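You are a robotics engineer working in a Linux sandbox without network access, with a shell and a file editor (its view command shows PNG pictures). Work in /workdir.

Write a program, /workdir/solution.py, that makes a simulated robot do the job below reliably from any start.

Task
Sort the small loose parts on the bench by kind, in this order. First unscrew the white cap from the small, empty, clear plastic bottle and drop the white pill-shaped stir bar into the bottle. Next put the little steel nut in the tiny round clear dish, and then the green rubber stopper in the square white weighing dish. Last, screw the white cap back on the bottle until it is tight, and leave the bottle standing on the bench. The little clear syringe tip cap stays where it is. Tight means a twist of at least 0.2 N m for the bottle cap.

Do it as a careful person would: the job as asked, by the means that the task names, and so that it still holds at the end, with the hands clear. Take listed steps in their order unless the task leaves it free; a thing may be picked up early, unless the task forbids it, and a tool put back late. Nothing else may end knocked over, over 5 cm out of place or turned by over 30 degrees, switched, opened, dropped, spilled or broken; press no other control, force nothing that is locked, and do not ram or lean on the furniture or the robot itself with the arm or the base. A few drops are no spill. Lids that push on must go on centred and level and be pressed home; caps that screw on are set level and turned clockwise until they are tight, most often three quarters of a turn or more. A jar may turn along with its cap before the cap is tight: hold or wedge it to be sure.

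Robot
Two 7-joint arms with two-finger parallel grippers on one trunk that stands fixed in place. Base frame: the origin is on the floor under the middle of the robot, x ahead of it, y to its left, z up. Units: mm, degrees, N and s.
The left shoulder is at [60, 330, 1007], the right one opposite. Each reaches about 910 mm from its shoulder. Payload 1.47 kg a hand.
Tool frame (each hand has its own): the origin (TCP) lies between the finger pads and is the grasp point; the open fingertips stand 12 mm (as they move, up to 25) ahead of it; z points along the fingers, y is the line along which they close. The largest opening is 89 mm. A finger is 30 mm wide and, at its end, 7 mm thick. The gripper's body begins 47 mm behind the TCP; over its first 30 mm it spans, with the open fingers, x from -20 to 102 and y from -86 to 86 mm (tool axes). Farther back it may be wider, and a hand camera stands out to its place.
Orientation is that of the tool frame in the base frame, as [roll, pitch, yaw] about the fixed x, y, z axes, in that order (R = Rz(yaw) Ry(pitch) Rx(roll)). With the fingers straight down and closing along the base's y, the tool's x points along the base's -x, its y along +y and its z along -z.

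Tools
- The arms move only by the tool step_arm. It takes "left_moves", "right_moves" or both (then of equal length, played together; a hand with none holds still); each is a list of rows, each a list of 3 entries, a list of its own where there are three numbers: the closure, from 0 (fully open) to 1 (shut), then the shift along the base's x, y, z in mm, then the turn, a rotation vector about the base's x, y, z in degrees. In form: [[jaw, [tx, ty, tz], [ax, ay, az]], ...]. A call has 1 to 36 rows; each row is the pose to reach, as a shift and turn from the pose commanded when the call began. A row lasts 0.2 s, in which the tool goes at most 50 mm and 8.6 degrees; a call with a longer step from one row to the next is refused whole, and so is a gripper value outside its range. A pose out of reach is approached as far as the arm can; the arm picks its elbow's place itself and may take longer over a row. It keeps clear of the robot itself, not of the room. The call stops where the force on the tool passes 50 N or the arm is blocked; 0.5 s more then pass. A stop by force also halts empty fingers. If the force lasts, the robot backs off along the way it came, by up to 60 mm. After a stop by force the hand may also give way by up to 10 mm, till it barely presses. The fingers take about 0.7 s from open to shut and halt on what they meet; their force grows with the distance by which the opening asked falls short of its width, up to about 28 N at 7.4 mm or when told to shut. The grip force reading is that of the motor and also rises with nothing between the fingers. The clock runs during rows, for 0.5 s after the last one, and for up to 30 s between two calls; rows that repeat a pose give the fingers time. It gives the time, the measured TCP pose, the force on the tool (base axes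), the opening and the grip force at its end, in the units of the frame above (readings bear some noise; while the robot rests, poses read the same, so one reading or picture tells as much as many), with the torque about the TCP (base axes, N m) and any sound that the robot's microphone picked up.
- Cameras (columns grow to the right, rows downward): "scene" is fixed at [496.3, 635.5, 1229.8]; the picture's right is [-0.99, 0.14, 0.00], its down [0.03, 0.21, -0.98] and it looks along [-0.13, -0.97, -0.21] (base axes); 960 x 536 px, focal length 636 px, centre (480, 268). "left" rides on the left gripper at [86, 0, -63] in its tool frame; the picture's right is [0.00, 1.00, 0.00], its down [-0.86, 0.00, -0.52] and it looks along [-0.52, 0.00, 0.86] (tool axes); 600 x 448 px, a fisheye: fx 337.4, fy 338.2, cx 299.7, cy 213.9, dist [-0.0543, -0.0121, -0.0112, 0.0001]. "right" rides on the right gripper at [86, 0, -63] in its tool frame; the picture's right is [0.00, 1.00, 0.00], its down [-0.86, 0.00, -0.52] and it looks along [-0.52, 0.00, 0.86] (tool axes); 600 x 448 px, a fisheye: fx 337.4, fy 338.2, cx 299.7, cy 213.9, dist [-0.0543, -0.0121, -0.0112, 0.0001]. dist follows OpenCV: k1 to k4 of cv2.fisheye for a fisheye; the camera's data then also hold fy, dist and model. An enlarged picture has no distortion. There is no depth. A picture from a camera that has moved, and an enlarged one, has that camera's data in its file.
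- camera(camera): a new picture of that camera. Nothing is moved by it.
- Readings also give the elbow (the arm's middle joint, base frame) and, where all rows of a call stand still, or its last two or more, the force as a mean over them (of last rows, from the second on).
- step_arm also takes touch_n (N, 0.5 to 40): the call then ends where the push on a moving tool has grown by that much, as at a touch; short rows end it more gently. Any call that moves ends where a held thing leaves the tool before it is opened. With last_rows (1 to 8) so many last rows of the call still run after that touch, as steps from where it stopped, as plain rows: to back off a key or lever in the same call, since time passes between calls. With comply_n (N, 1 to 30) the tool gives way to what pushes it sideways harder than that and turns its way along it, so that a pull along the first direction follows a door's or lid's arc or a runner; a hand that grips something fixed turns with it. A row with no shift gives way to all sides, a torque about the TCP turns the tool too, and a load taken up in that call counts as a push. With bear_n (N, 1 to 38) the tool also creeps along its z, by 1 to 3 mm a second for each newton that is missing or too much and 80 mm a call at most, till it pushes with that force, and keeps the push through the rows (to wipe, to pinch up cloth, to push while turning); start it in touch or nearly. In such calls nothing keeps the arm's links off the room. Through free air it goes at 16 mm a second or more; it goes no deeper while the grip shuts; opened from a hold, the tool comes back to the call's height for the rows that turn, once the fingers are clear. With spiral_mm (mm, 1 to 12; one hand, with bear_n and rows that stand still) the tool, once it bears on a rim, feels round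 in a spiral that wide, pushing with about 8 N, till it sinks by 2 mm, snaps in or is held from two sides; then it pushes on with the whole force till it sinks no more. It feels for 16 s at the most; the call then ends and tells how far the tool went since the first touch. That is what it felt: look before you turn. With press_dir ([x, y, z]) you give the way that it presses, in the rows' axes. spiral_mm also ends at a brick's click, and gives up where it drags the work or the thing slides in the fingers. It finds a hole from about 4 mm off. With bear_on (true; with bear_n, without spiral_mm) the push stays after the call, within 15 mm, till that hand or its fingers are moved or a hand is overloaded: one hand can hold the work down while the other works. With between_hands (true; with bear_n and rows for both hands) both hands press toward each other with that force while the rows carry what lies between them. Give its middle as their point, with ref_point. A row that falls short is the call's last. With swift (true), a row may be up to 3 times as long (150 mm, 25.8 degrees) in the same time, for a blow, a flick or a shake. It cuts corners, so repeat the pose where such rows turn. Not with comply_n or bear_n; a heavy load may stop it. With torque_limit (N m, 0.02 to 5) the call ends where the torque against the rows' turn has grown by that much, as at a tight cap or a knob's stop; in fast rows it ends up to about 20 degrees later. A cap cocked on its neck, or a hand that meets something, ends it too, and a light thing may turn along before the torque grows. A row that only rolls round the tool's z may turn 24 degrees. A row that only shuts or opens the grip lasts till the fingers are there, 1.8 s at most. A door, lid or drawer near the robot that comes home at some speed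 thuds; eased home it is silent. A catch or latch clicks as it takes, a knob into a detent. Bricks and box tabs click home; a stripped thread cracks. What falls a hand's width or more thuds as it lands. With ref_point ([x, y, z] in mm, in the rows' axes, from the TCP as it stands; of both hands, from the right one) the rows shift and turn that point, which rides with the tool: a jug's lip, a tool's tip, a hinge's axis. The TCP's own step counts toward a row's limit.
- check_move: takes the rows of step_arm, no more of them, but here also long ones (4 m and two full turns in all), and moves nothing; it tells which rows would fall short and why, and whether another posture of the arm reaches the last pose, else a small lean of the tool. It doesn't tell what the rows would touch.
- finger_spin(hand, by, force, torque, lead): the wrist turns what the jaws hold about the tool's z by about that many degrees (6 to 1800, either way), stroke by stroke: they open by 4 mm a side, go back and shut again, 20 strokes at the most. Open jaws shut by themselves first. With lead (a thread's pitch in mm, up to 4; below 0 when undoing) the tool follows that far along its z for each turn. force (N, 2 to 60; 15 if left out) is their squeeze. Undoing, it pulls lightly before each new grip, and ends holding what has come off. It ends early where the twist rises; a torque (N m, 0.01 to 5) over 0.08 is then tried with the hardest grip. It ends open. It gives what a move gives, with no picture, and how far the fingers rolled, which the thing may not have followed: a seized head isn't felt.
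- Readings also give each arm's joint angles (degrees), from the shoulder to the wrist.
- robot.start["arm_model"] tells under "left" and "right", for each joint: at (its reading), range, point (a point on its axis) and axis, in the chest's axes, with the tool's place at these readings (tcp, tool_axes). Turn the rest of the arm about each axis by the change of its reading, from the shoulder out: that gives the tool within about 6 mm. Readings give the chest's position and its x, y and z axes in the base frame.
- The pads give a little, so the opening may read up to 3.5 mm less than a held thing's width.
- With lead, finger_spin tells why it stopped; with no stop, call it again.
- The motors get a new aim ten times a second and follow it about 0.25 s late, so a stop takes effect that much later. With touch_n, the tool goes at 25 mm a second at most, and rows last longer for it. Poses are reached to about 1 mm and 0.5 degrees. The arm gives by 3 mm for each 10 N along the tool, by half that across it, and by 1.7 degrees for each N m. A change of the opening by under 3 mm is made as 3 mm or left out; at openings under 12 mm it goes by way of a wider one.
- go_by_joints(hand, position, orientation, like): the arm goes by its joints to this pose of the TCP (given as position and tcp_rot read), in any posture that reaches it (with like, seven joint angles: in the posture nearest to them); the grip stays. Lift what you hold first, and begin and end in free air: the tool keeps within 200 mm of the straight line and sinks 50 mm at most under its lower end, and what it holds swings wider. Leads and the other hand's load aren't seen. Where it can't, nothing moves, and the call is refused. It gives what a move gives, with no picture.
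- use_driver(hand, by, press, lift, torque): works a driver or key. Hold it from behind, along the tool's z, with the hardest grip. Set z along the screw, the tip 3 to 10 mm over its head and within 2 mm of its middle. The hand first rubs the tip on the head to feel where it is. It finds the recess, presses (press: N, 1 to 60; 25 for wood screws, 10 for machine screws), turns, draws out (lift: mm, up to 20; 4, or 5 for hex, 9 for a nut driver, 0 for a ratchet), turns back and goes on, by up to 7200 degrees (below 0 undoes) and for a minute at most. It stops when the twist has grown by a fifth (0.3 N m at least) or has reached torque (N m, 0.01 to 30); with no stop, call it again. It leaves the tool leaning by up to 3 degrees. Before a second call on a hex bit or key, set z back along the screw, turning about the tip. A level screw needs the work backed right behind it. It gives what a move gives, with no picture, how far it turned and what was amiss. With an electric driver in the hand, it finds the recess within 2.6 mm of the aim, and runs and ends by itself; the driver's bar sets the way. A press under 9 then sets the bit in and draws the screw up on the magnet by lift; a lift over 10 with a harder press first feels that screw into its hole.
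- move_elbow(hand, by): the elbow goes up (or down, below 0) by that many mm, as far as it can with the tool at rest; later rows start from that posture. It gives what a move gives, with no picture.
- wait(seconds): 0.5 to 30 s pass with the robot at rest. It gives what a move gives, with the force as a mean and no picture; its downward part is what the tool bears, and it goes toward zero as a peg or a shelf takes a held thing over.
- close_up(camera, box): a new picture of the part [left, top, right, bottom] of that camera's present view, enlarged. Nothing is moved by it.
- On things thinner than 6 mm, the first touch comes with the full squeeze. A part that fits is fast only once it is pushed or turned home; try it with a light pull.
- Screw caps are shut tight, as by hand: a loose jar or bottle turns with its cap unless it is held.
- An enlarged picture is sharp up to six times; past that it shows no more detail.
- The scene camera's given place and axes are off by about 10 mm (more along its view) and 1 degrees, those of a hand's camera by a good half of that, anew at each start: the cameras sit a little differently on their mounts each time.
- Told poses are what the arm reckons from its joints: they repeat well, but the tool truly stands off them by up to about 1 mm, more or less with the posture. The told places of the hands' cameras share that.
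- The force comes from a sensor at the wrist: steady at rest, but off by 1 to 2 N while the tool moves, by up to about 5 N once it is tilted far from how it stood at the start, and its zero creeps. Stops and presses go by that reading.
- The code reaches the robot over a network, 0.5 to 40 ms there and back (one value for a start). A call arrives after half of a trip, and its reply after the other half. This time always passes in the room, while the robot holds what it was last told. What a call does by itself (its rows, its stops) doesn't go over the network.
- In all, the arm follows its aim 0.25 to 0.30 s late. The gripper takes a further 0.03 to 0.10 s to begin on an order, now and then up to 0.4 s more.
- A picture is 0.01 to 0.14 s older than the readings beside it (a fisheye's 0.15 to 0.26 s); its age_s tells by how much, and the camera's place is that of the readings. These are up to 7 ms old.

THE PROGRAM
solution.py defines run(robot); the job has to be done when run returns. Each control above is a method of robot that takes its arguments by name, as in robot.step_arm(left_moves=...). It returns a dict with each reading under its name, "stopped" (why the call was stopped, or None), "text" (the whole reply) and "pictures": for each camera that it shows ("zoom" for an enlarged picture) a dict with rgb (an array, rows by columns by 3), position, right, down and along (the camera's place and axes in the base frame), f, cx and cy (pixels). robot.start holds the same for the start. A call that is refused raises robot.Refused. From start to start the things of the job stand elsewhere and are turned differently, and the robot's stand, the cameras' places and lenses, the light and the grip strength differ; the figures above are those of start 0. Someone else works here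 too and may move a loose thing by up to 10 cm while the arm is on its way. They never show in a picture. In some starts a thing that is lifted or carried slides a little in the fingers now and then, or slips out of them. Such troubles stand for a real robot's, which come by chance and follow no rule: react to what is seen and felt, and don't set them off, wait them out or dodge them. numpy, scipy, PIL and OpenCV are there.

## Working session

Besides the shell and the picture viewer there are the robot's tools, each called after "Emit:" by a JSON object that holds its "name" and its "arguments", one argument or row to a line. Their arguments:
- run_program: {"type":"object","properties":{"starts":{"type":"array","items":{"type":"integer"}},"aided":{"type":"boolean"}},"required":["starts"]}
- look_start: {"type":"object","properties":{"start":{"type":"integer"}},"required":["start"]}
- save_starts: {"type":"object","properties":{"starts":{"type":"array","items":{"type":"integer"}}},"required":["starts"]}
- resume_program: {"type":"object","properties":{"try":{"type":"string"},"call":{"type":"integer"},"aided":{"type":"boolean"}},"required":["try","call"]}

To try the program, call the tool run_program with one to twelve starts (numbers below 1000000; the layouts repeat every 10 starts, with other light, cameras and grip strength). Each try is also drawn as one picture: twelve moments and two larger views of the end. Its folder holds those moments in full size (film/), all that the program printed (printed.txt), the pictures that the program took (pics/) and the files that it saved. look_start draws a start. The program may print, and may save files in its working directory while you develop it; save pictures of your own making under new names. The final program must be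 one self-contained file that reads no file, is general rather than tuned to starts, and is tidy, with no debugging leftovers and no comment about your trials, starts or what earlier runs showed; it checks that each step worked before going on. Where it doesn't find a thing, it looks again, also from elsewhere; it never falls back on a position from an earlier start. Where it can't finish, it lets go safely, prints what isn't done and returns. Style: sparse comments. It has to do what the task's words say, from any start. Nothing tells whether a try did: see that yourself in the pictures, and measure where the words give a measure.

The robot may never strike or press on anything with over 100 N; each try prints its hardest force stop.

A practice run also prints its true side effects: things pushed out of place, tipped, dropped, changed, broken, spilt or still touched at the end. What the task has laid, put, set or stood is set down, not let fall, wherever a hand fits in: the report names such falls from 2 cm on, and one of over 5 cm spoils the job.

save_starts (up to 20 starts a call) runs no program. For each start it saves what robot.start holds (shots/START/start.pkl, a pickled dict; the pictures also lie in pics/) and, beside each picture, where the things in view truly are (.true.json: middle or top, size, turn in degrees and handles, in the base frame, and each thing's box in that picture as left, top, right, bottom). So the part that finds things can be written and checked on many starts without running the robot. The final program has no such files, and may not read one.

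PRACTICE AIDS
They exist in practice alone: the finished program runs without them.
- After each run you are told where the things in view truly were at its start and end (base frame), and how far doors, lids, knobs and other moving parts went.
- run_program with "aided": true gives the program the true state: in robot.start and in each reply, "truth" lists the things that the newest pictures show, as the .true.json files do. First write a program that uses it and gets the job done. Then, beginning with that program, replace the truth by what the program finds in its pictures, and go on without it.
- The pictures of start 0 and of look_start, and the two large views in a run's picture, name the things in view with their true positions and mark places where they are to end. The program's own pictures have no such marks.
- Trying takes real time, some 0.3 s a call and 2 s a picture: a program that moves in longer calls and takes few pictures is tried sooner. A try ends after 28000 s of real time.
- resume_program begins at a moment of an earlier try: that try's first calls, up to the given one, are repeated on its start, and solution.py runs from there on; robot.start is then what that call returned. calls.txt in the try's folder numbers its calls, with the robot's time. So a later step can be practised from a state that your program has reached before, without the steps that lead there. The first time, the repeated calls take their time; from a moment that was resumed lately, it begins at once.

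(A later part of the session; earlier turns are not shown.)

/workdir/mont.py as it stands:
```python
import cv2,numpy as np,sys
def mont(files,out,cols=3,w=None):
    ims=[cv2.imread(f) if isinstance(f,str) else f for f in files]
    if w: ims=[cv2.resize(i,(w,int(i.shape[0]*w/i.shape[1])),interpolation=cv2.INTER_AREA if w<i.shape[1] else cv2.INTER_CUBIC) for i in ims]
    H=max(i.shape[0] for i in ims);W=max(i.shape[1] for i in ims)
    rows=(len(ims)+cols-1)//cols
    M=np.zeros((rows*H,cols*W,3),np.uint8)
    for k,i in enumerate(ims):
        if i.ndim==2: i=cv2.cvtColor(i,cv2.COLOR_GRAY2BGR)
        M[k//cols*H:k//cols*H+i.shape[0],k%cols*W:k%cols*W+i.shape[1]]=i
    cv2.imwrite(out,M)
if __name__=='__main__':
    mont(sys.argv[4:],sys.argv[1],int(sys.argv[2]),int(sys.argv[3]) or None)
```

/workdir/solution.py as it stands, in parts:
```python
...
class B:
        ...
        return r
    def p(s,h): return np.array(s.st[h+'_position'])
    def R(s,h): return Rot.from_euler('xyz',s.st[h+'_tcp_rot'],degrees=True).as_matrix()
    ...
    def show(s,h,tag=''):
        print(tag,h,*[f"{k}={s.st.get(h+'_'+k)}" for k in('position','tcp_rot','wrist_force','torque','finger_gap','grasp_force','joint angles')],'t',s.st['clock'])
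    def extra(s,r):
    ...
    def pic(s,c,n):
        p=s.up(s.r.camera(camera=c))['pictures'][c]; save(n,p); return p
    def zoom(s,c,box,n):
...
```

Emit:
{"name": "run_program", "arguments": {
  "starts": [10,59,13,24],
  "aided": true
}}

```text
start 10: the program ran to its end; ended at 47 s after 47 calls; force stops 0; side effects: none; picture: runs/009_start10/film.png
truly, at the start (base frame, mm): plastic bottle middle [449.0, -271.0, 954.0], turned 160.0 degrees; magnetic stir bar middle [540.0, -90.0, 904.0], turned -4.0 degrees; steel nut middle [561.0, 76.0, 902.0], turned 168.0 degrees; small clear dish middle [500.0, 31.0, 903.0], turned -115.0 degrees; rubber stopper middle [597.0, -102.0, 918.0], turned 109.0 degrees; weighing dish middle [511.0, -171.0, 913.0], turned -82.0 degrees; bottle cap middle [449.0, -271.0, 1002.0], turned 160.0 degrees; tube cap middle [491.0, 310.0, 993.0], turned -110.0 degrees; syringe tip cap middle [540.0, 128.0, 908.0], turned -90.0 degrees; sample tube middle [491.0, 310.0, 948.0], turned -110.0 degrees
truly, at the end (base frame, mm): plastic bottle middle [449.0, -271.0, 954.0], turned 160.0 degrees; magnetic stir bar middle [540.0, -90.0, 904.0], turned -4.0 degrees; steel nut middle [561.0, 76.0, 902.0], turned 168.0 degrees; small clear dish middle [500.0, 31.0, 903.0], turned -115.0 degrees; rubber stopper middle [597.0, -102.0, 918.0], turned 109.0 degrees; weighing dish middle [511.0, -171.0, 913.0], turned -82.0 degrees; tube cap middle [491.0, 310.0, 993.0], turned -110.0 degrees; bottle cap middle [449.0, -271.0, 1002.0], turned 160.0 degrees; sample tube middle [491.0, 310.0, 948.0], turned -110.0 degrees; glass beaker middle [558.0, 363.0, 945.0], turned -115.0 degrees; microtube lid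 middle [712.0, -198.0, 1009.0], turned to -0.0 degrees (shut 0.0, open 130.0); microtube lid middle [713.0, -218.0, 1009.0], turned to -0.0 degrees (shut 0.0, open 130.0); microtube middle [712.0, -198.0, 989.0], turned -12.0 degrees; microtube middle [713.0, -218.0, 989.0], turned -5.0 degrees; microtube lid middle [715.0, -238.0, 1009.0], turned to -0.0 degrees (shut 0.0, open 130.0); microtube lid middle [729.0, -197.0, 1009.0], turned to -0.0 degrees (shut 0.0, open 130.0)
truly, parts that move: microtube lid turns from 0 (shut) to 130 (open) degrees: -0 at the start, -0 to -0 on the way, -0 at the end; run key slides from 0 (shut) to 2 (open) mm: -0 at the start, -0 to -0 on the way, -0 at the end; microtube lid turns from 0 (shut) to 130 (open) degrees: -0 at the start, -0 to -0 on the way, -0 at the end; microtube lid turns from 0 (shut) to 130 (open) degrees: -0 at the start, -0 to -0 on the way, -0 at the end; rate key slides from 0 (shut) to 2 (open) mm: -0 at the start, -0 to -0 on the way, -0 at the end; volume key slides from 0 (shut) to 2 (open) mm: -0 at the start, -0 to -0 on the way, -0 at the end; microtube lid turns from 0 (shut) to 130 (open) degrees: -0 at the start, -0 to -0 on the way, -0 at the end; stop key slides from 0 (shut) to 2 (open) mm: -0 at the start, -0 to -0 on the way, -0 at the end
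101.74601173400879

start 59: the program ran to its end; ended at 50 s after 47 calls; force stops 0; side effects: none; picture: runs/009_start59/film.png
truly, at the start (base frame, mm): plastic bottle middle [434.0, -252.0, 954.0], turned 175.0 degrees; magnetic stir bar middle [581.0, -19.0, 904.0], turned -152.0 degrees; steel nut middle [479.0, 464.0, 902.0], turned -92.0 degrees; small clear dish middle [537.0, 93.0, 903.0], turned -115.0 degrees; rubber stopper middle [444.0, 26.0, 918.0], turned -32.0 degrees; weighing dish middle [587.0, -199.0, 913.0], turned 97.0 degrees; bottle cap middle [434.0, -252.0, 1002.0], turned 175.0 degrees; tube cap middle [491.0, 360.0, 993.0], turned -110.0 degrees; microtube lid middle [715.0, -188.0, 1009.0], turned to -0.0 degrees (shut 0.0, open 130.0); microtube lid middle [714.0, -168.0, 1009.0], turned to -0.0 degrees (shut 0.0, open 130.0); microtube lid middle [712.0, -148.0, 1009.0], turned to -0.0 degrees (shut 0.0, open 130.0)
truly, at the end (base frame, mm): plastic bottle middle [434.0, -252.0, 954.0], turned 175.0 degrees; magnetic stir bar middle [581.0, -19.0, 904.0], turned -152.0 degrees; small clear dish middle [537.0, 93.0, 903.0], turned -115.0 degrees; rubber stopper middle [444.0, 26.0, 918.0], turned -32.0 degrees; weighing dish middle [587.0, -199.0, 913.0], turned 97.0 degrees; tube cap middle [491.0, 360.0, 993.0], turned -110.0 degrees; microtube lid middle [715.0, -188.0, 1009.0], turned to -0.0 degrees (shut 0.0, open 130.0); microtube lid middle [714.0, -168.0, 1009.0], turned to -0.0 degrees (shut 0.0, open 130.0); microtube lid middle [712.0, -148.0, 1009.0], turned to -0.0 degrees (shut 0.0, open 130.0); microtube middle [715.0, -188.0, 989.0], turned 2.0 degrees; microtube middle [714.0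, -168.0, 989.0], turned -5.0 degrees; microtube lid middle [732.0, -188.0, 1009.0], turned to -0.0 degrees (shut 0.0, open 130.0); microtube middle [712.0, -148.0, 989.0], turned -12.0 degrees; microtube lid middle [730.0, -167.0, 1009.0], turned to -0.0 degrees (shut 0.0, open 130.0); microtube lid middle [729.0, -147.0, 1009.0], turned to -0.0 degrees (shut 0.0, open 130.0); microtube middle [732.0, -188.0, 989.0], turned -7.0 degrees
truly, parts that move: microtube lid turns from 0 (shut) to 130 (open) degrees: -0 at the start, -0 to -0 on the way, -0 at the end; microtube lid turns from 0 (shut) to 130 (open) degrees: -0 at the start, -0 to -0 on the way, -0 at the end; microtube lid turns from 0 (shut) to 130 (open) degrees: -0 at the start, -0 to -0 on the way, -0 at the end; z key slides from 0 (shut) to 1 (open) mm: -0 at the start, -0 to -0 on the way, -0 at the end; s key slides from 0 (shut) to 1 (open) mm: -0 at the start, -0 to -0 on the way, -0 at the end; run key slides from 0 (shut) to 2 (open) mm: -0 at the start, -0 to -0 on the way, -0 at the end; pump power switch turns from -12 (shut) to 12 (open) degrees: 12 at the start, 12 to 12 on the way, 12 at the end; microtube lid turns from 0 (shut) to 130 (open) degrees: -0 at the start, -0 to -0 on the way, -0 at the end
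101.57926774024963

start 13: the program ran to its end; ended at 44 s after 46 calls; force stops 0; side effects: none; picture: runs/009_start13/film.png
truly, at the start (base frame, mm): plastic bottle middle [480.0, -59.0, 954.0], turned 93.0 degrees; magnetic stir bar middle [534.0, 220.0, 904.0], turned 160.0 degrees; steel nut middle [536.0, 408.0, 902.0], turned 62.0 degrees; small clear dish middle [656.0, -34.0, 903.0], turned -123.0 degrees; rubber stopper middle [542.0, 12.0, 918.0], turned -29.0 degrees; weighing dish middle [568.0, -172.0, 913.0], turned 92.0 degrees; bottle cap middle [480.0, -59.0, 1002.0], turned 93.0 degrees; tube cap middle [541.0, 310.0, 993.0], turned -110.0 degrees
truly, at the end (base frame, mm): plastic bottle middle [480.0, -59.0, 954.0], turned 93.0 degrees; magnetic stir bar middle [534.0, 220.0, 904.0], turned 160.0 degrees; steel nut middle [536.0, 408.0, 902.0], turned 62.0 degrees; small clear dish middle [656.0, -34.0, 903.0], turned -123.0 degrees; rubber stopper middle [542.0, 12.0, 918.0], turned -29.0 degrees; weighing dish middle [568.0, -172.0, 913.0], turned 92.0 degrees; tube cap middle [541.0, 310.0, 993.0], turned -110.0 degrees; bottle cap middle [480.0, -59.0, 1002.0], turned 93.0 degrees; glass beaker middle [608.0, 363.0, 945.0], turned -115.0 degrees; sample tube middle [541.0, 310.0, 948.0], turned -110.0 degrees; microtube lid middle [762.0, -198.0, 1009.0], turned to -0.0 degrees (shut 0.0, open 130.0); microtube lid middle [763.0, -218.0, 1009.0], turned to -0.0 degrees (shut 0.0, open 130.0); microtube middle [762.0, -198.0, 989.0], turned -12.0 degrees; microtube middle [763.0, -218.0, 989.0], turned -5.0 degrees; microtube lid middle [765.0, -238.0, 1009.0], turned to -0.0 degrees (shut 0.0,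 open 130.0); microtube lid middle [779.0, -197.0, 1009.0], turned to -0.0 degrees (shut 0.0, open 130.0)
truly, parts that move: run key slides from 0 (shut) to 2 (open) mm: -0 at the start, -0 to -0 on the way, -0 at the end; stop key slides from 0 (shut) to 2 (open) mm: -0 at the start, -0 to -0 on the way, -0 at the end; pump power switch turns from -12 (shut) to 12 (open) degrees: 12 at the start, 12 to 12 on the way, 12 at the end; volume key slides from 0 (shut) to 2 (open) mm: -0 at the start, -0 to -0 on the way, -0 at the end; rate key slides from 0 (shut) to 2 (open) mm: -0 at the start, -0 to -0 on the way, -0 at the end; z key slides from 0 (shut) to 1 (open) mm: -0 at the start, -0 to -0 on the way, -0 at the end; tweezers arm turns from 0 (shut) to 3 (open) degrees: -0 at the start, -0 to -0 on the way, -0 at the end; microtube lid turns from 0 (shut) to 130 (open) degrees: -0 at the start, -0 to -0 on the way, -0 at the end
98.76444292068481

start 24: the program ran to its end; ended at 48 s after 47 calls; force stops 0; side effects: none; picture: runs/009_start24/film.png
truly, at the start (base frame, mm): plastic bottle middle [548.0, -162.0, 954.0], turned -68.0 degrees; magnetic stir bar middle [722.0, 56.0, 904.0], turned -78.0 degrees; steel nut middle [532.0, 54.0, 902.0], turned 54.0 degrees; small clear dish middle [599.0, 64.0, 903.0], turned -92.0 degrees; rubber stopper middle [510.0, 128.0, 918.0], turned 144.0 degrees; weighing dish middle [686.0, -73.0, 913.0], turned 37.0 degrees; bottle cap middle [548.0, -162.0, 1002.0], turned -68.0 degrees; tube cap middle [541.0, 360.0, 993.0], turned -110.0 degrees
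truly, at the end (base frame, mm): plastic bottle middle [548.0, -162.0, 954.0], turned -68.0 degrees; magnetic stir bar middle [722.0, 56.0, 904.0], turned -78.0 degrees; steel nut middle [532.0, 54.0, 902.0], turned 54.0 degrees; small clear dish middle [599.0, 64.0, 903.0], turned -92.0 degrees; rubber stopper middle [510.0, 128.0, 918.0], turned 144.0 degrees; weighing dish middle [686.0, -73.0, 913.0], turned 37.0 degrees; bottle cap middle [548.0, -162.0, 1002.0], turned -68.0 degrees; tube cap middle [541.0, 360.0, 993.0], turned -110.0 degrees; microtube lid middle [762.0, -148.0, 1009.0], turned to -0.0 degrees (shut 0.0, open 130.0); microtube middle [762.0, -148.0, 989.0], turned -12.0 degrees; microtube lid middle [764.0, -168.0, 1009.0], turned to -0.0 degrees (shut 0.0, open 130.0); microtube lid middle [779.0, -147.0, 1009.0], turned to -0.0 degrees (shut 0.0, open 130.0); microtube middle [764.0, -168.0, 989.0], turned -5.0 degrees; microtube lid middle [765.0, -188.0, 1009.0], turned to -0.0 degrees (shut 0.0, open 130.0); microtube middle [779.0, -147.0, 989.0], turned 9.0 degrees; microtube lid middle [780.0, -167.0, 1009.0], turned to -0.0 degrees (shut 0.0, open 130.0)
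truly, parts that move: tweezers arm turns from 0 (shut) to 3 (open) degrees: -0 at the start, -0 to -0 on the way, -0 at the end; z key slides from 0 (shut) to 1 (open) mm: -0 at the start, -0 to -0 on the way, -0 at the end; pump power switch turns from -12 (shut) to 12 (open) degrees: 12 at the start, 12 to 12 on the way, 12 at the end; microtube lid turns from 0 (shut) to 130 (open) degrees: -0 at the start, -0 to -0 on the way, -0 at the end; run key slides from 0 (shut) to 2 (open) mm: -0 at the start, -0 to -0 on the way, -0 at the end; s key slides from 0 (shut) to 1 (open) mm: -0 at the start, -0 to -0 on the way, -0 at the end; rate key slides from 0 (shut) to 2 (open) mm: -0 at the start, -0 to -0 on the way, -0 at the end; volume key slides from 0 (shut) to 2 (open) mm: -0 at the start, -0 to -0 on the way, -0 at the end
96.21397066116333
```

```bash
cd /workdir; ls runs; tail -n 3 runs/0{09,1?}_*/printed.txt
```

```text
002_start0
003_start0
006_start3
007_start0
008_start7
009_start10
009_start13
009_start24
009_start59
==> runs/009_start10/printed.txt <==
101.74601173400879

==> runs/009_start13/printed.txt <==
98.76444292068481

==> runs/009_start24/printed.txt <==
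96.21397066116333

==> runs/009_start59/printed.txt <==
101.57926774024963tail: cannot open 'runs/01?_*/printed.txt' for reading: No such file or directory
```

```bash
cd /workdir; python3 mont.py v/a.png 6 320 runs/009_start59/d*.png
```

```text
(no output)
```

View /workdir/v/a.png

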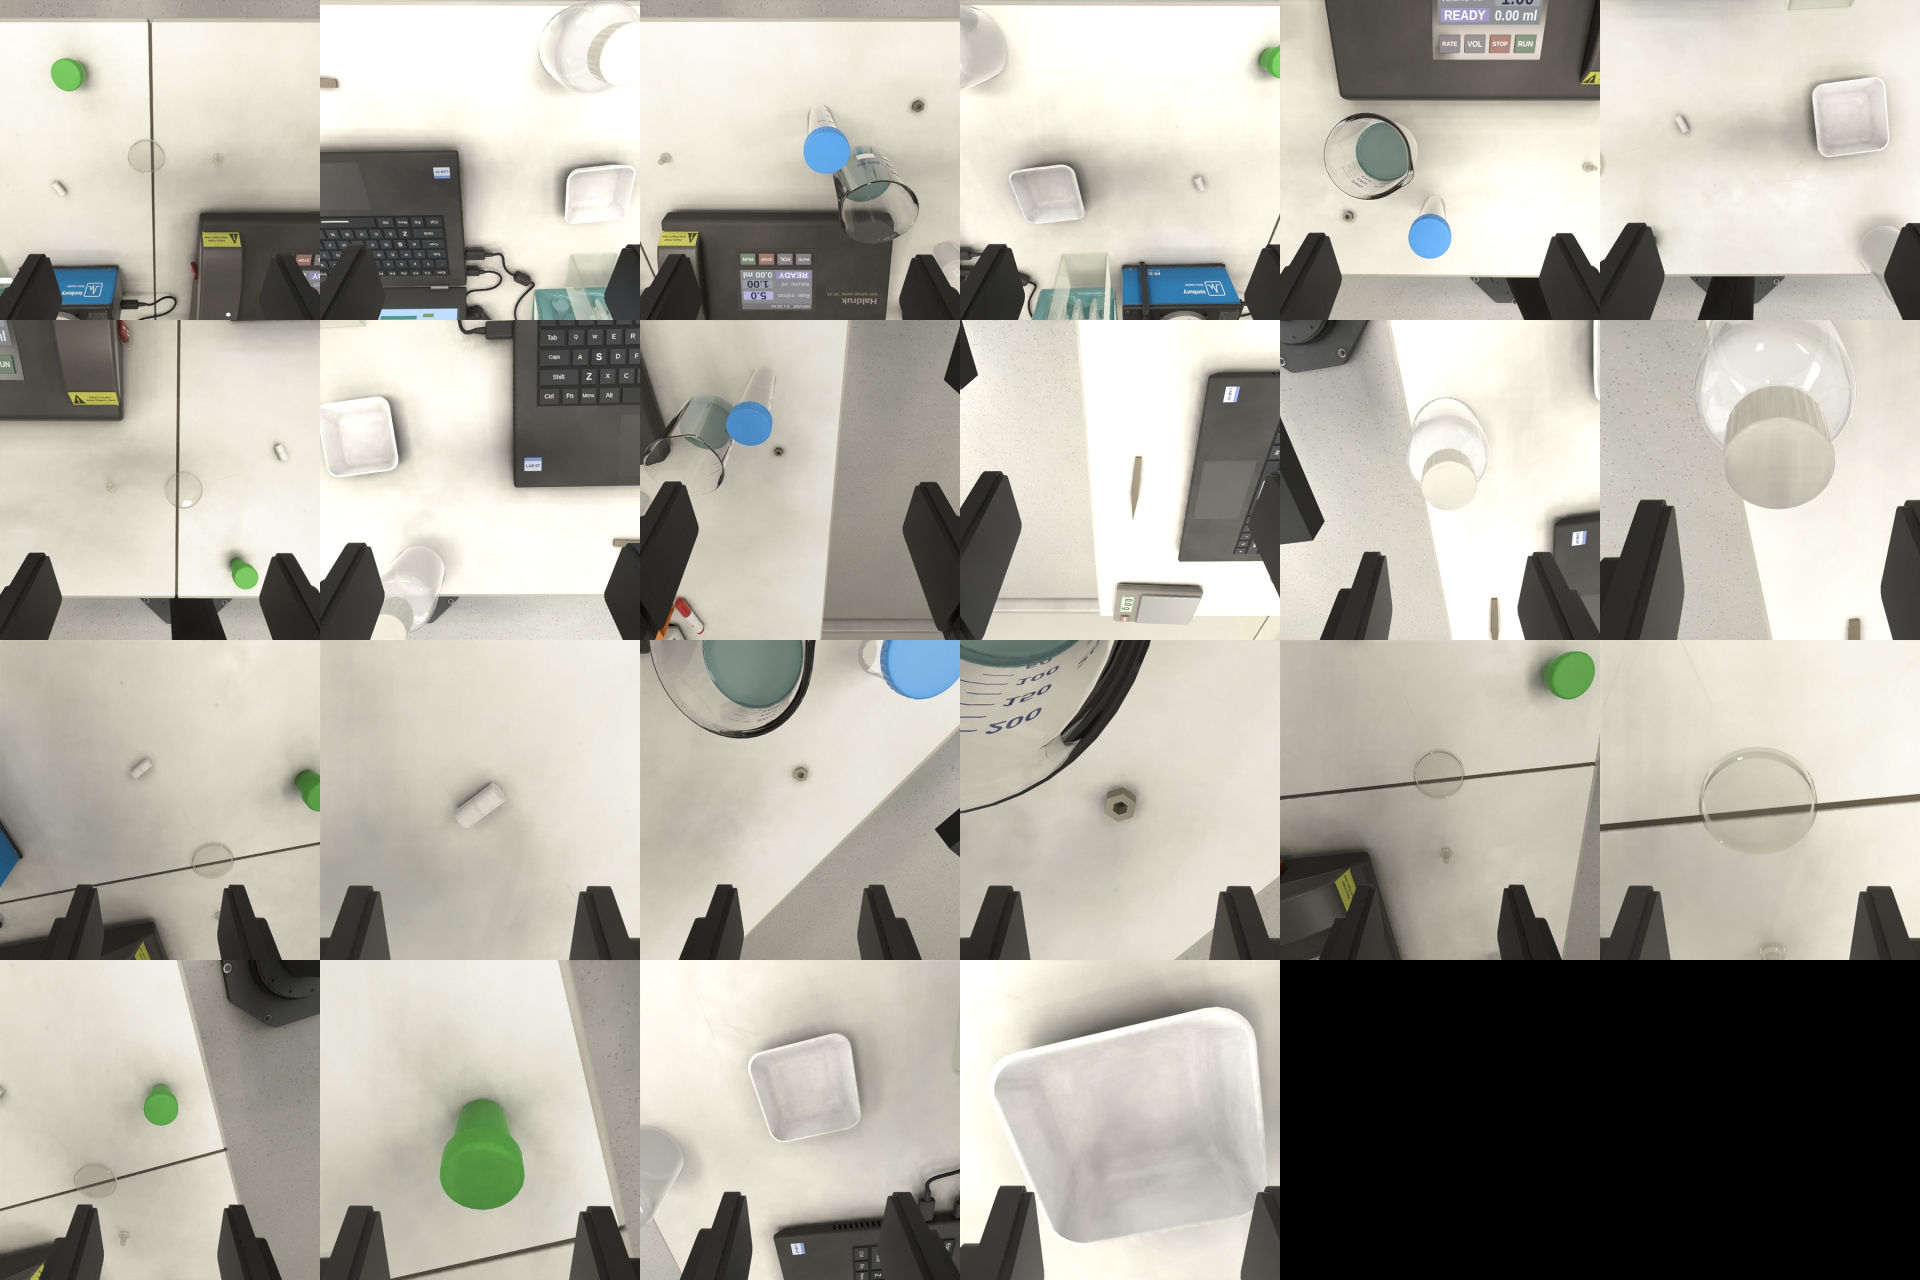

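```bash
cd /workdir; python3 mont.py v/a.png 6 300 runs/009_start10/d{00,02,04,06,14,15,16,17,01,03,10,11}.png runs/009_start24/d{01,03,05,07,10,11}.png
```

```text
(no output)
```

View /workdir/v/a.png

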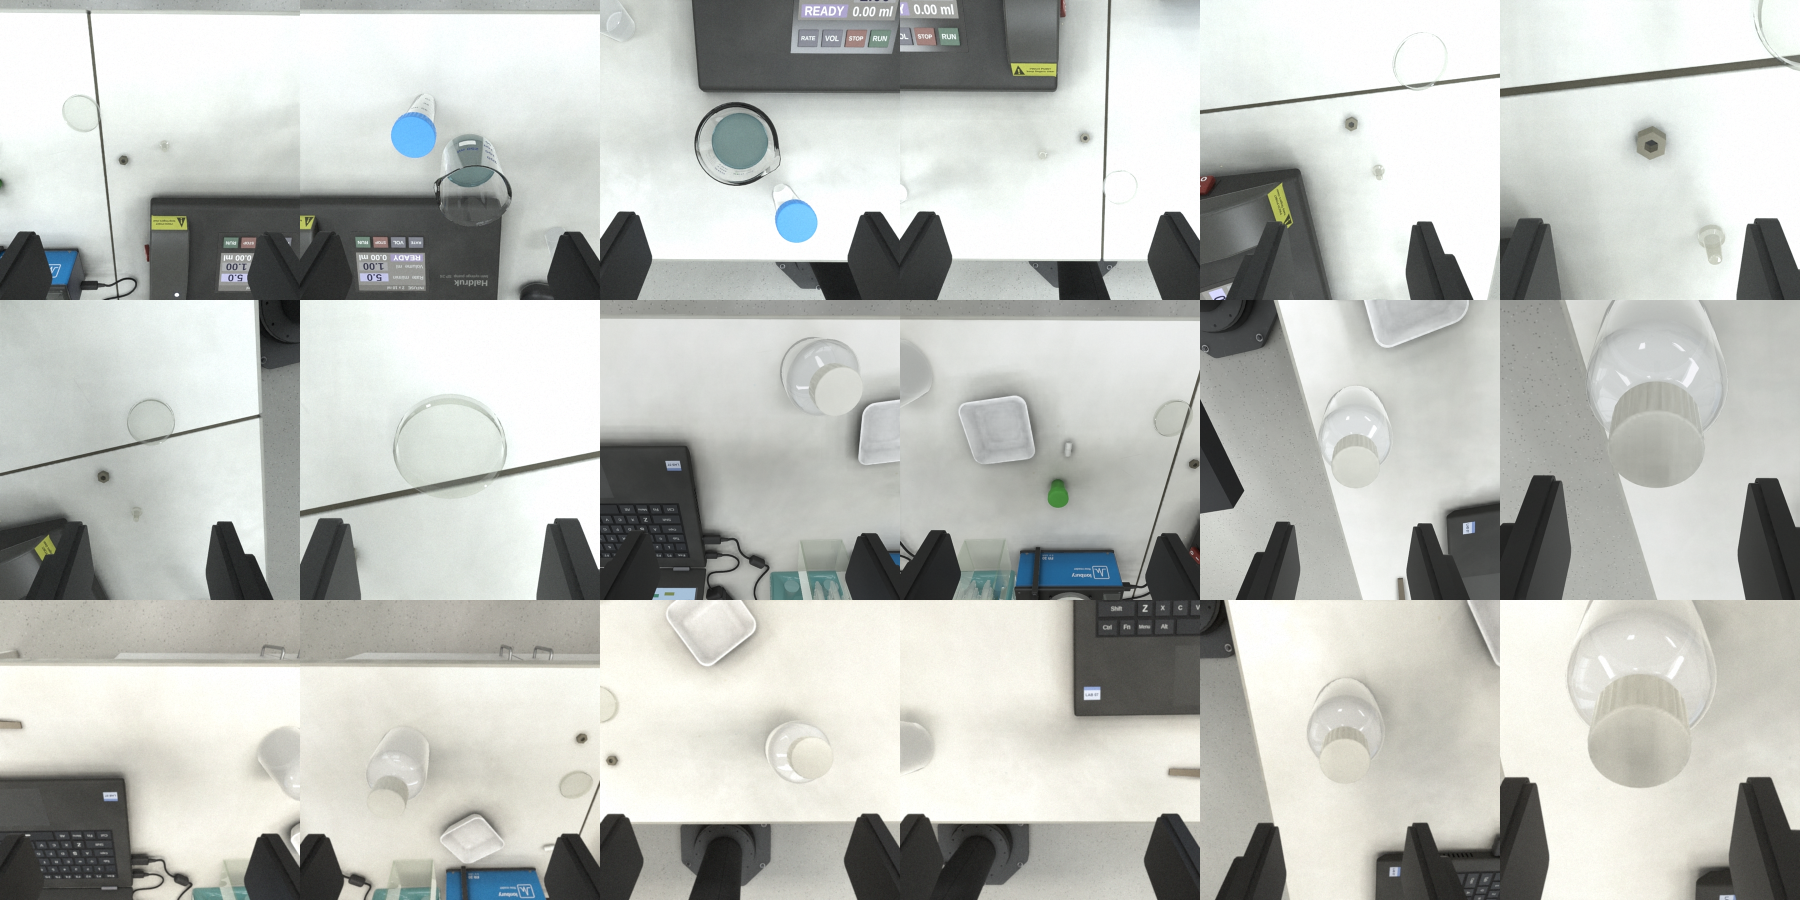

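```bash
cd /workdir; mkdir -p src; cat > src/a_head.py <<'E'
"""Sorts the loose parts on the bench: stir bar into the bottle, nut and stopper into their dishes."""
import warnings

import cv2
import numpy as np
from scipy import ndimage
from scipy.optimize import least_squares
from scipy.spatial.transform import Rotation

BENCH = 900.0
TRAVEL = BENCH + 185
TIP = 25.0
FULL_GAP = 89.0
BOTTLE_HEIGHT, CAPPED_HEIGHT, CAP_HEIGHT = 109.0, 112.0, 21.0
SHOULDER = {"left": np.array([60.0, 330.0]), "right": np.array([60.0, -330.0])}
OTHER = {"left": "right", "right": "left"}
UP = np.array([0.0, 0.0, 1.0])


class Failed(Exception):
    pass


def unit(degrees):
    return np.array([np.cos(np.radians(degrees)), np.sin(np.radians(degrees))])


def bearing(v):
    return float(np.degrees(np.arctan2(v[1], v[0])))


def wrap(degrees, period=360.0):
    return (degrees + period / 2) % period - period / 2


def at(xy, z):
    return np.array([xy[0], xy[1], z], float)


def turn(rotvec):
    return Rotation.from_rotvec(rotvec, degrees=True).as_matrix()


def rotvec_of(matrix):
    return Rotation.from_matrix(matrix).as_rotvec(degrees=True)


def attitude(azimuth, lean=(0.0, 0.0)):
    """Tool axes with the camera towards `azimuth` and the fingers swung from straight down by `lean` (degrees, in x and y)."""
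    x = at(unit(azimuth), 0)
    return turn([lean[1], -lean[0], 0]) @ np.column_stack([x, np.cross(-UP, x), -UP])


def azimuth_and_lean(axes):
    z = axes[:, 2]
    lean = unit(bearing(z)) * np.degrees(np.arctan2(np.hypot(z[0], z[1]), -z[2]))
    return bearing(turn([-lean[1], lean[0], 0]) @ axes[:, 0]), lean


E
cat > src/b_hand.py <<'E'
class Hand:
    """One arm, moved in absolute poses."""

    def __init__(self, robot, state, name):
        self.robot, self.state, self.name = robot, state, name
        self.shoulder = SHOULDER[name]
        self.upright_joints = list(self.read("joint angles"))
        self.jaw = 1 - self.gap / FULL_GAP
        self.sync()

    def read(self, key):
        return self.state[f"{self.name}_{key}"]

    @property
    def position(self):
        return np.array(self.read("position"), float)

    @property
    def axes(self):
        return Rotation.from_euler("xyz", self.read("tcp_rot"), degrees=True).as_matrix()

    @property
    def gap(self):
        return self.read("finger_gap")

    @property
    def force(self):
        return np.array(self.read("wrist_force"), float)

    @property
    def twist(self):
        return self.read("torque")[2]

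    def sync(self):
        self.aim, self.aim_axes = self.position, self.axes

    def outward(self, xy):
        return bearing(np.asarray(xy)[:2] - self.shoulder)

    def distance(self, xy):
        return float(np.linalg.norm(np.asarray(xy)[:2] - self.shoulder))

    def path(self, position=None, axes=None, step=45.0):
        """Poses of a straight move; the wrist turns the way that keeps it off its stop."""
        end = self.aim if position is None else np.asarray(position, float)
        az0, lean0 = azimuth_and_lean(self.aim_axes)
        az1, lean1 = azimuth_and_lean(self.aim_axes if axes is None else axes)
        out0, out1 = self.outward(self.aim), self.outward(end)
        spin = wrap(az1 - az0)
        if abs(spin) > 30:
            spin = out1 + wrap(az1 - out1) - out0 - wrap(az0 - out0)
        shift, swing = np.linalg.norm(end - self.aim), np.linalg.norm(lean1 - lean0)
        rolls_only = shift < 0.01 and swing < 0.01 and np.linalg.norm(lean0) < 0.01
        n = int(np.ceil(max(1, shift / step, (abs(spin) + swing) / (20.0 if rolls_only else 8.2))))
        return [(self.aim + (end - self.aim) * k, attitude(az0 + spin * k, lean0 + (lean1 - lean0) * k))
                for k in np.arange(1, n + 1) / n]

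    def rows(self, poses):
        return [[float(self.jaw), (p - self.aim).tolist(), rotvec_of(r @ self.aim_axes.T).tolist()] for p, r in poses]

    def arrived(self, pose, exact):
        self.aim, self.aim_axes = pose
        if not exact or np.linalg.norm(self.aim - self.position) > 4:
            self.sync()

    def move(self, position=None, axes=None, gap=None, step=45.0, settle=1, **options):
        if gap is not None:
            self.jaw = min(1.0, max(0.0, 1 - gap / FULL_GAP))
        poses = self.path(position, axes, step)
        return play({self: poses + poses[-1:] * settle}, **options)

    def shift(self, by, **options):
        return self.move(self.aim + by, **options)

    def set_gap(self, gap):
        self.move(gap=gap, settle=1)

    def change_posture(self, position, axes, like):
        orientation = Rotation.from_matrix(axes).as_euler("xyz", degrees=True).tolist()
        self.state.update(self.robot.go_by_joints(hand=self.name, position=[float(v) for v in position],
                                                  orientation=orientation, like=[float(v) for v in like]))
        self.sync()


def play(paths, **options):
    """Runs the hands' paths side by side; returns why they were stopped, or None."""
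    length = max(len(p) for p in paths.values())
    paths = {hand: p + p[-1:] * (length - len(p)) for hand, p in paths.items()}
    parts = int(np.ceil(length / 20))
    for part in np.array_split(np.arange(length), parts):
        moves = {f"{hand.name}_moves": hand.rows([p[k] for k in part]) for hand, p in paths.items()}
        reply = next(iter(paths)).robot.step_arm(**moves, **options)
        for hand, p in paths.items():
            hand.state.update(reply)
            hand.arrived(p[part[-1]], not reply["stopped"] and not {"bear_n", "comply_n"} & set(options))
        if reply["stopped"]:
            return reply["stopped"]
    return None


E
cat > src/x_mech.py <<'E'
import pickle,time
warnings.simplefilter('ignore')
def run(robot):
    st=dict(robot.start); L=Hand(robot,st,'left'); Rt=Hand(robot,st,'right'); TR={}; N=[0]
    def tr(n):
        for t in st.get('truth',[]): TR[t['name']]=t
        return TR[n]
    def xy(n): return np.array(tr(n)['centre'][:2])
    def T(*ns): print('      ',[(n.split()[-1],tr(n)['centre'],tr(n)['yaw'],tr(n)['tilt']) for n in ns])
    def br(h,tag,stop=None):
        tr('bottle cap'); print(tag,h.name[0],h.read('position'),round(azimuth_and_lean(h.axes)[0]),'F',h.read('wrist_force'),'T',h.read('torque'),'gap',h.gap,'t',st['clock'],(stop or '')[:150],[l for l in st['text'].split('\n') if not l.startswith(('left','right','chest','clock','stopped'))])
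    def snap(h,tag,box=(150,60,450,360)):
        r=robot.close_up(camera=h.name,box=list(box)); st['truth']=r['truth']; tr('bottle cap'); p=r['pictures']['zoom']; n=f'm{N[0]:02d}_{tag}'; N[0]+=1
        cv2.imwrite(n+'.png',p['rgb'][...,::-1]); pickle.dump(dict({k:v for k,v in p.items() if k!='rgb'},p=h.position,R=h.axes,gap=h.gap,truth=dict(TR),h=h.name),open(n+'.pkl','wb'))
    def park(h): h.move(at([380,h.shoulder[1]*1.2],1150),attitude(90 if h is Rt else -90),settle=0)
    def lean_for(h,p,z): 
        return unit(h.outward(p))*np.clip((h.distance(p)-(680 if z<1000 else 610))/4.3,0,30)
    def hold(c,psi):
        A=attitude(psi,80*unit(psi)); G=at(c-8*unit(psi),BENCH+52)
        L.change_posture(G+[0,0,200],A,[50,30,12,105,-125,55,140]); snap(L,'holdhi',(150,200,450,448)); L.move(G+[0,0,40],A); s=L.move(G,A,touch_n=5); snap(L,'holdlo'); L.set_gap(0); br(L,'hold',s)
    def unhold():
        L.set_gap(89); L.shift([0,0,200]); L.change_posture(at([400,200],1170),attitude(-90),L.upright_joints); br(L,'unhold')
    def pick(h,p,az,tipz,gap,tag):
        A=attitude(az,lean_for(h,p,900)); A1=attitude(az,lean_for(h,p,1100))
        h.move(at(p,TRAVEL-TIP)-TIP*A1[:,2],A1,gap=gap); snap(h,tag+'hi',(130,20,470,360))
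        h.move(at(p,BENCH+55)-TIP*A[:,2],A); snap(h,tag+'lo')
        h.move(at(p,tipz+8)-TIP*A[:,2],A)
        s=h.move(at(p,tipz-(4 if tipz==BENCH else 0))-TIP*A[:,2],A,touch_n=2,settle=0); br(h,'down',s)
        if s: h.shift([0,0,0.7],settle=0)
        h.set_gap(0); br(h,'grip'); s=h.move(at(p,TRAVEL-TIP)-TIP*A1[:,2],A1,step=30); br(h,'lift',s); snap(h,tag+'held',(220,220,380,380))
    def place(h,p,az,tipz,gap,tag,touch):
        A=attitude(az,lean_for(h,p,900)); A1=attitude(az,lean_for(h,p,1100))
        s=h.move(at(p,TRAVEL-TIP)-TIP*A1[:,2],A1); br(h,'over',s); snap(h,tag+'hi',(130,20,470,360))
        h.move(at(p,tipz+8)-TIP*A[:,2],A)
        s=h.move(at(p,tipz-3*touch)-TIP*A[:,2],A,touch_n=2,settle=0); br(h,'set',s)
        h.set_gap(gap); h.move(at(p,BENCH+70)-TIP*A[:,2],A); snap(h,tag+'done'); h.move(at(p,TRAVEL-TIP)-TIP*A1[:,2],A1)
    c=xy('bottle cap'); psi=PSI[int(round(c[0]))]; spot=np.array(SPOT[int(round(c[0]))],float)
    park(Rt); hold(c,psi)
    Rt.move(at(c,TRAVEL),attitude(psi-30),gap=48); snap(Rt,'capover')
    s=Rt.move(at(c,1021),touch_n=5); br(Rt,'oncap',s)
    for k in range(6):
        Rt.set_gap(0); s=Rt.move(Rt.aim+[0,0,0.5],attitude(psi+30),settle=0); br(Rt,'undo',s); T('plastic bottle','bottle cap')
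        if k<5: Rt.set_gap(44); Rt.move(axes=attitude(psi-30),settle=0)
    s=Rt.shift([0,0,25],touch_n=4); br(Rt,'off',s); br(L,''); T('plastic bottle','bottle cap'); snap(L,'neck')
    Rt.move(at(c,TRAVEL),attitude(psi)); snap(Rt,'capheld',(200,180,400,380)); snap(L,'neck')
    place(Rt,spot,Rt.outward(spot)+60,BENCH+5,48,'capdown',1); T('bottle cap')
    park(Rt); unhold(); T('plastic bottle')
    b=xy('magnetic stir bar'); az=tr('magnetic stir bar')['yaw']; az=L.outward(b)+wrap(az-L.outward(b)+40,180)-40
    pick(L,b+11*unit(az),az,BENCH,30,'bar'); T('magnetic stir bar')
    c=xy('plastic bottle'); o=L.outward(c); A=attitude(o,65*unit(o)); end=A@[-18,0,21]
    s=L.move(at(c,1009+60)-end,A); br(L,'tilt',s); T('magnetic stir bar'); snap(L,'barover')
    L.move(at(c,1009+15)-end,A); snap(L,'barlow',(220,220,380,380)); s=L.move(at(c,1009+0.5)-end,A,touch_n=2); br(L,'in',s); T('magnetic stir bar','plastic bottle')
    L.set_gap(22); br(L,'open'); L.shift([0,0,60]); T('magnetic stir bar','plastic bottle'); snap(L,'dropped')
    A=attitude(o,30*unit(o)); L.move(at(c,1009+130)-A@[86,0,-63],A,gap=60); snap(L,'inside',(200,114,400,314))
    n=xy('steel nut'); pick(L,n,L.outward(n)-100,BENCH,30,'nut'); T('steel nut')
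    d=xy('small clear dish'); place(L,d,L.outward(d)-100,BENCH+9,24,'dish',0); T('steel nut','small clear dish'); park(L)
    n=xy('rubber stopper'); pick(Rt,n,Rt.outward(n)+100,BENCH+21,45,'stopper'); T('rubber stopper')
    d=xy('weighing dish'); place(Rt,d,Rt.outward(d)-90,BENCH+22,40,'wdish',1); T('rubber stopper','weighing dish')
    pick(Rt,xy('bottle cap'),Rt.outward(spot)+60,BENCH+6,50,'cap'); T('bottle cap')
    c=xy('plastic bottle'); park(Rt); hold(c,psi); c=xy('plastic bottle')
    Rt.move(at(c,TRAVEL),attitude(psi+30)); snap(Rt,'recap'); Rt.move(at(c,1009+6+TIP+5)); br(Rt,'above'); T('plastic bottle','bottle cap'); snap(L,'above')
    s=Rt.move(at(c,1015),touch_n=4,settle=0); br(Rt,'seat',s); T('plastic bottle','bottle cap'); snap(L,'seated')
    for k in range(8):
        s=Rt.move(axes=attitude(psi-30),settle=0,bear_n=4,torque_limit=0.15); br(Rt,'do',s); T('plastic bottle','bottle cap')
        if s: break
        Rt.set_gap(44); Rt.move(axes=attitude(psi+30),settle=0); Rt.set_gap(0)
    for k in range(8):
        az=azimuth_and_lean(Rt.aim_axes)[0]
        if wrap(az-psi)<-28: Rt.set_gap(44); Rt.move(axes=attitude(psi+30),settle=0); Rt.set_gap(0); az=psi+30
        s=Rt.move(axes=attitude(az-4),settle=1); br(Rt,'tight',s); T('plastic bottle','bottle cap')
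        if abs(Rt.twist)>0.45: break
    Rt.set_gap(55); Rt.shift([0,0,80]); park(Rt); L.set_gap(89); L.shift([0,0,200]); T('plastic bottle','bottle cap')
PSI={479:-12,591:-20,604:-15}; SPOT={479:(540,-250),591:(500,-400),604:(480,-300)}
E
cat src/a_head.py src/b_hand.py src/x_mech.py > solution.py; python3 -c "import solution"
```

```text
(no output)
```

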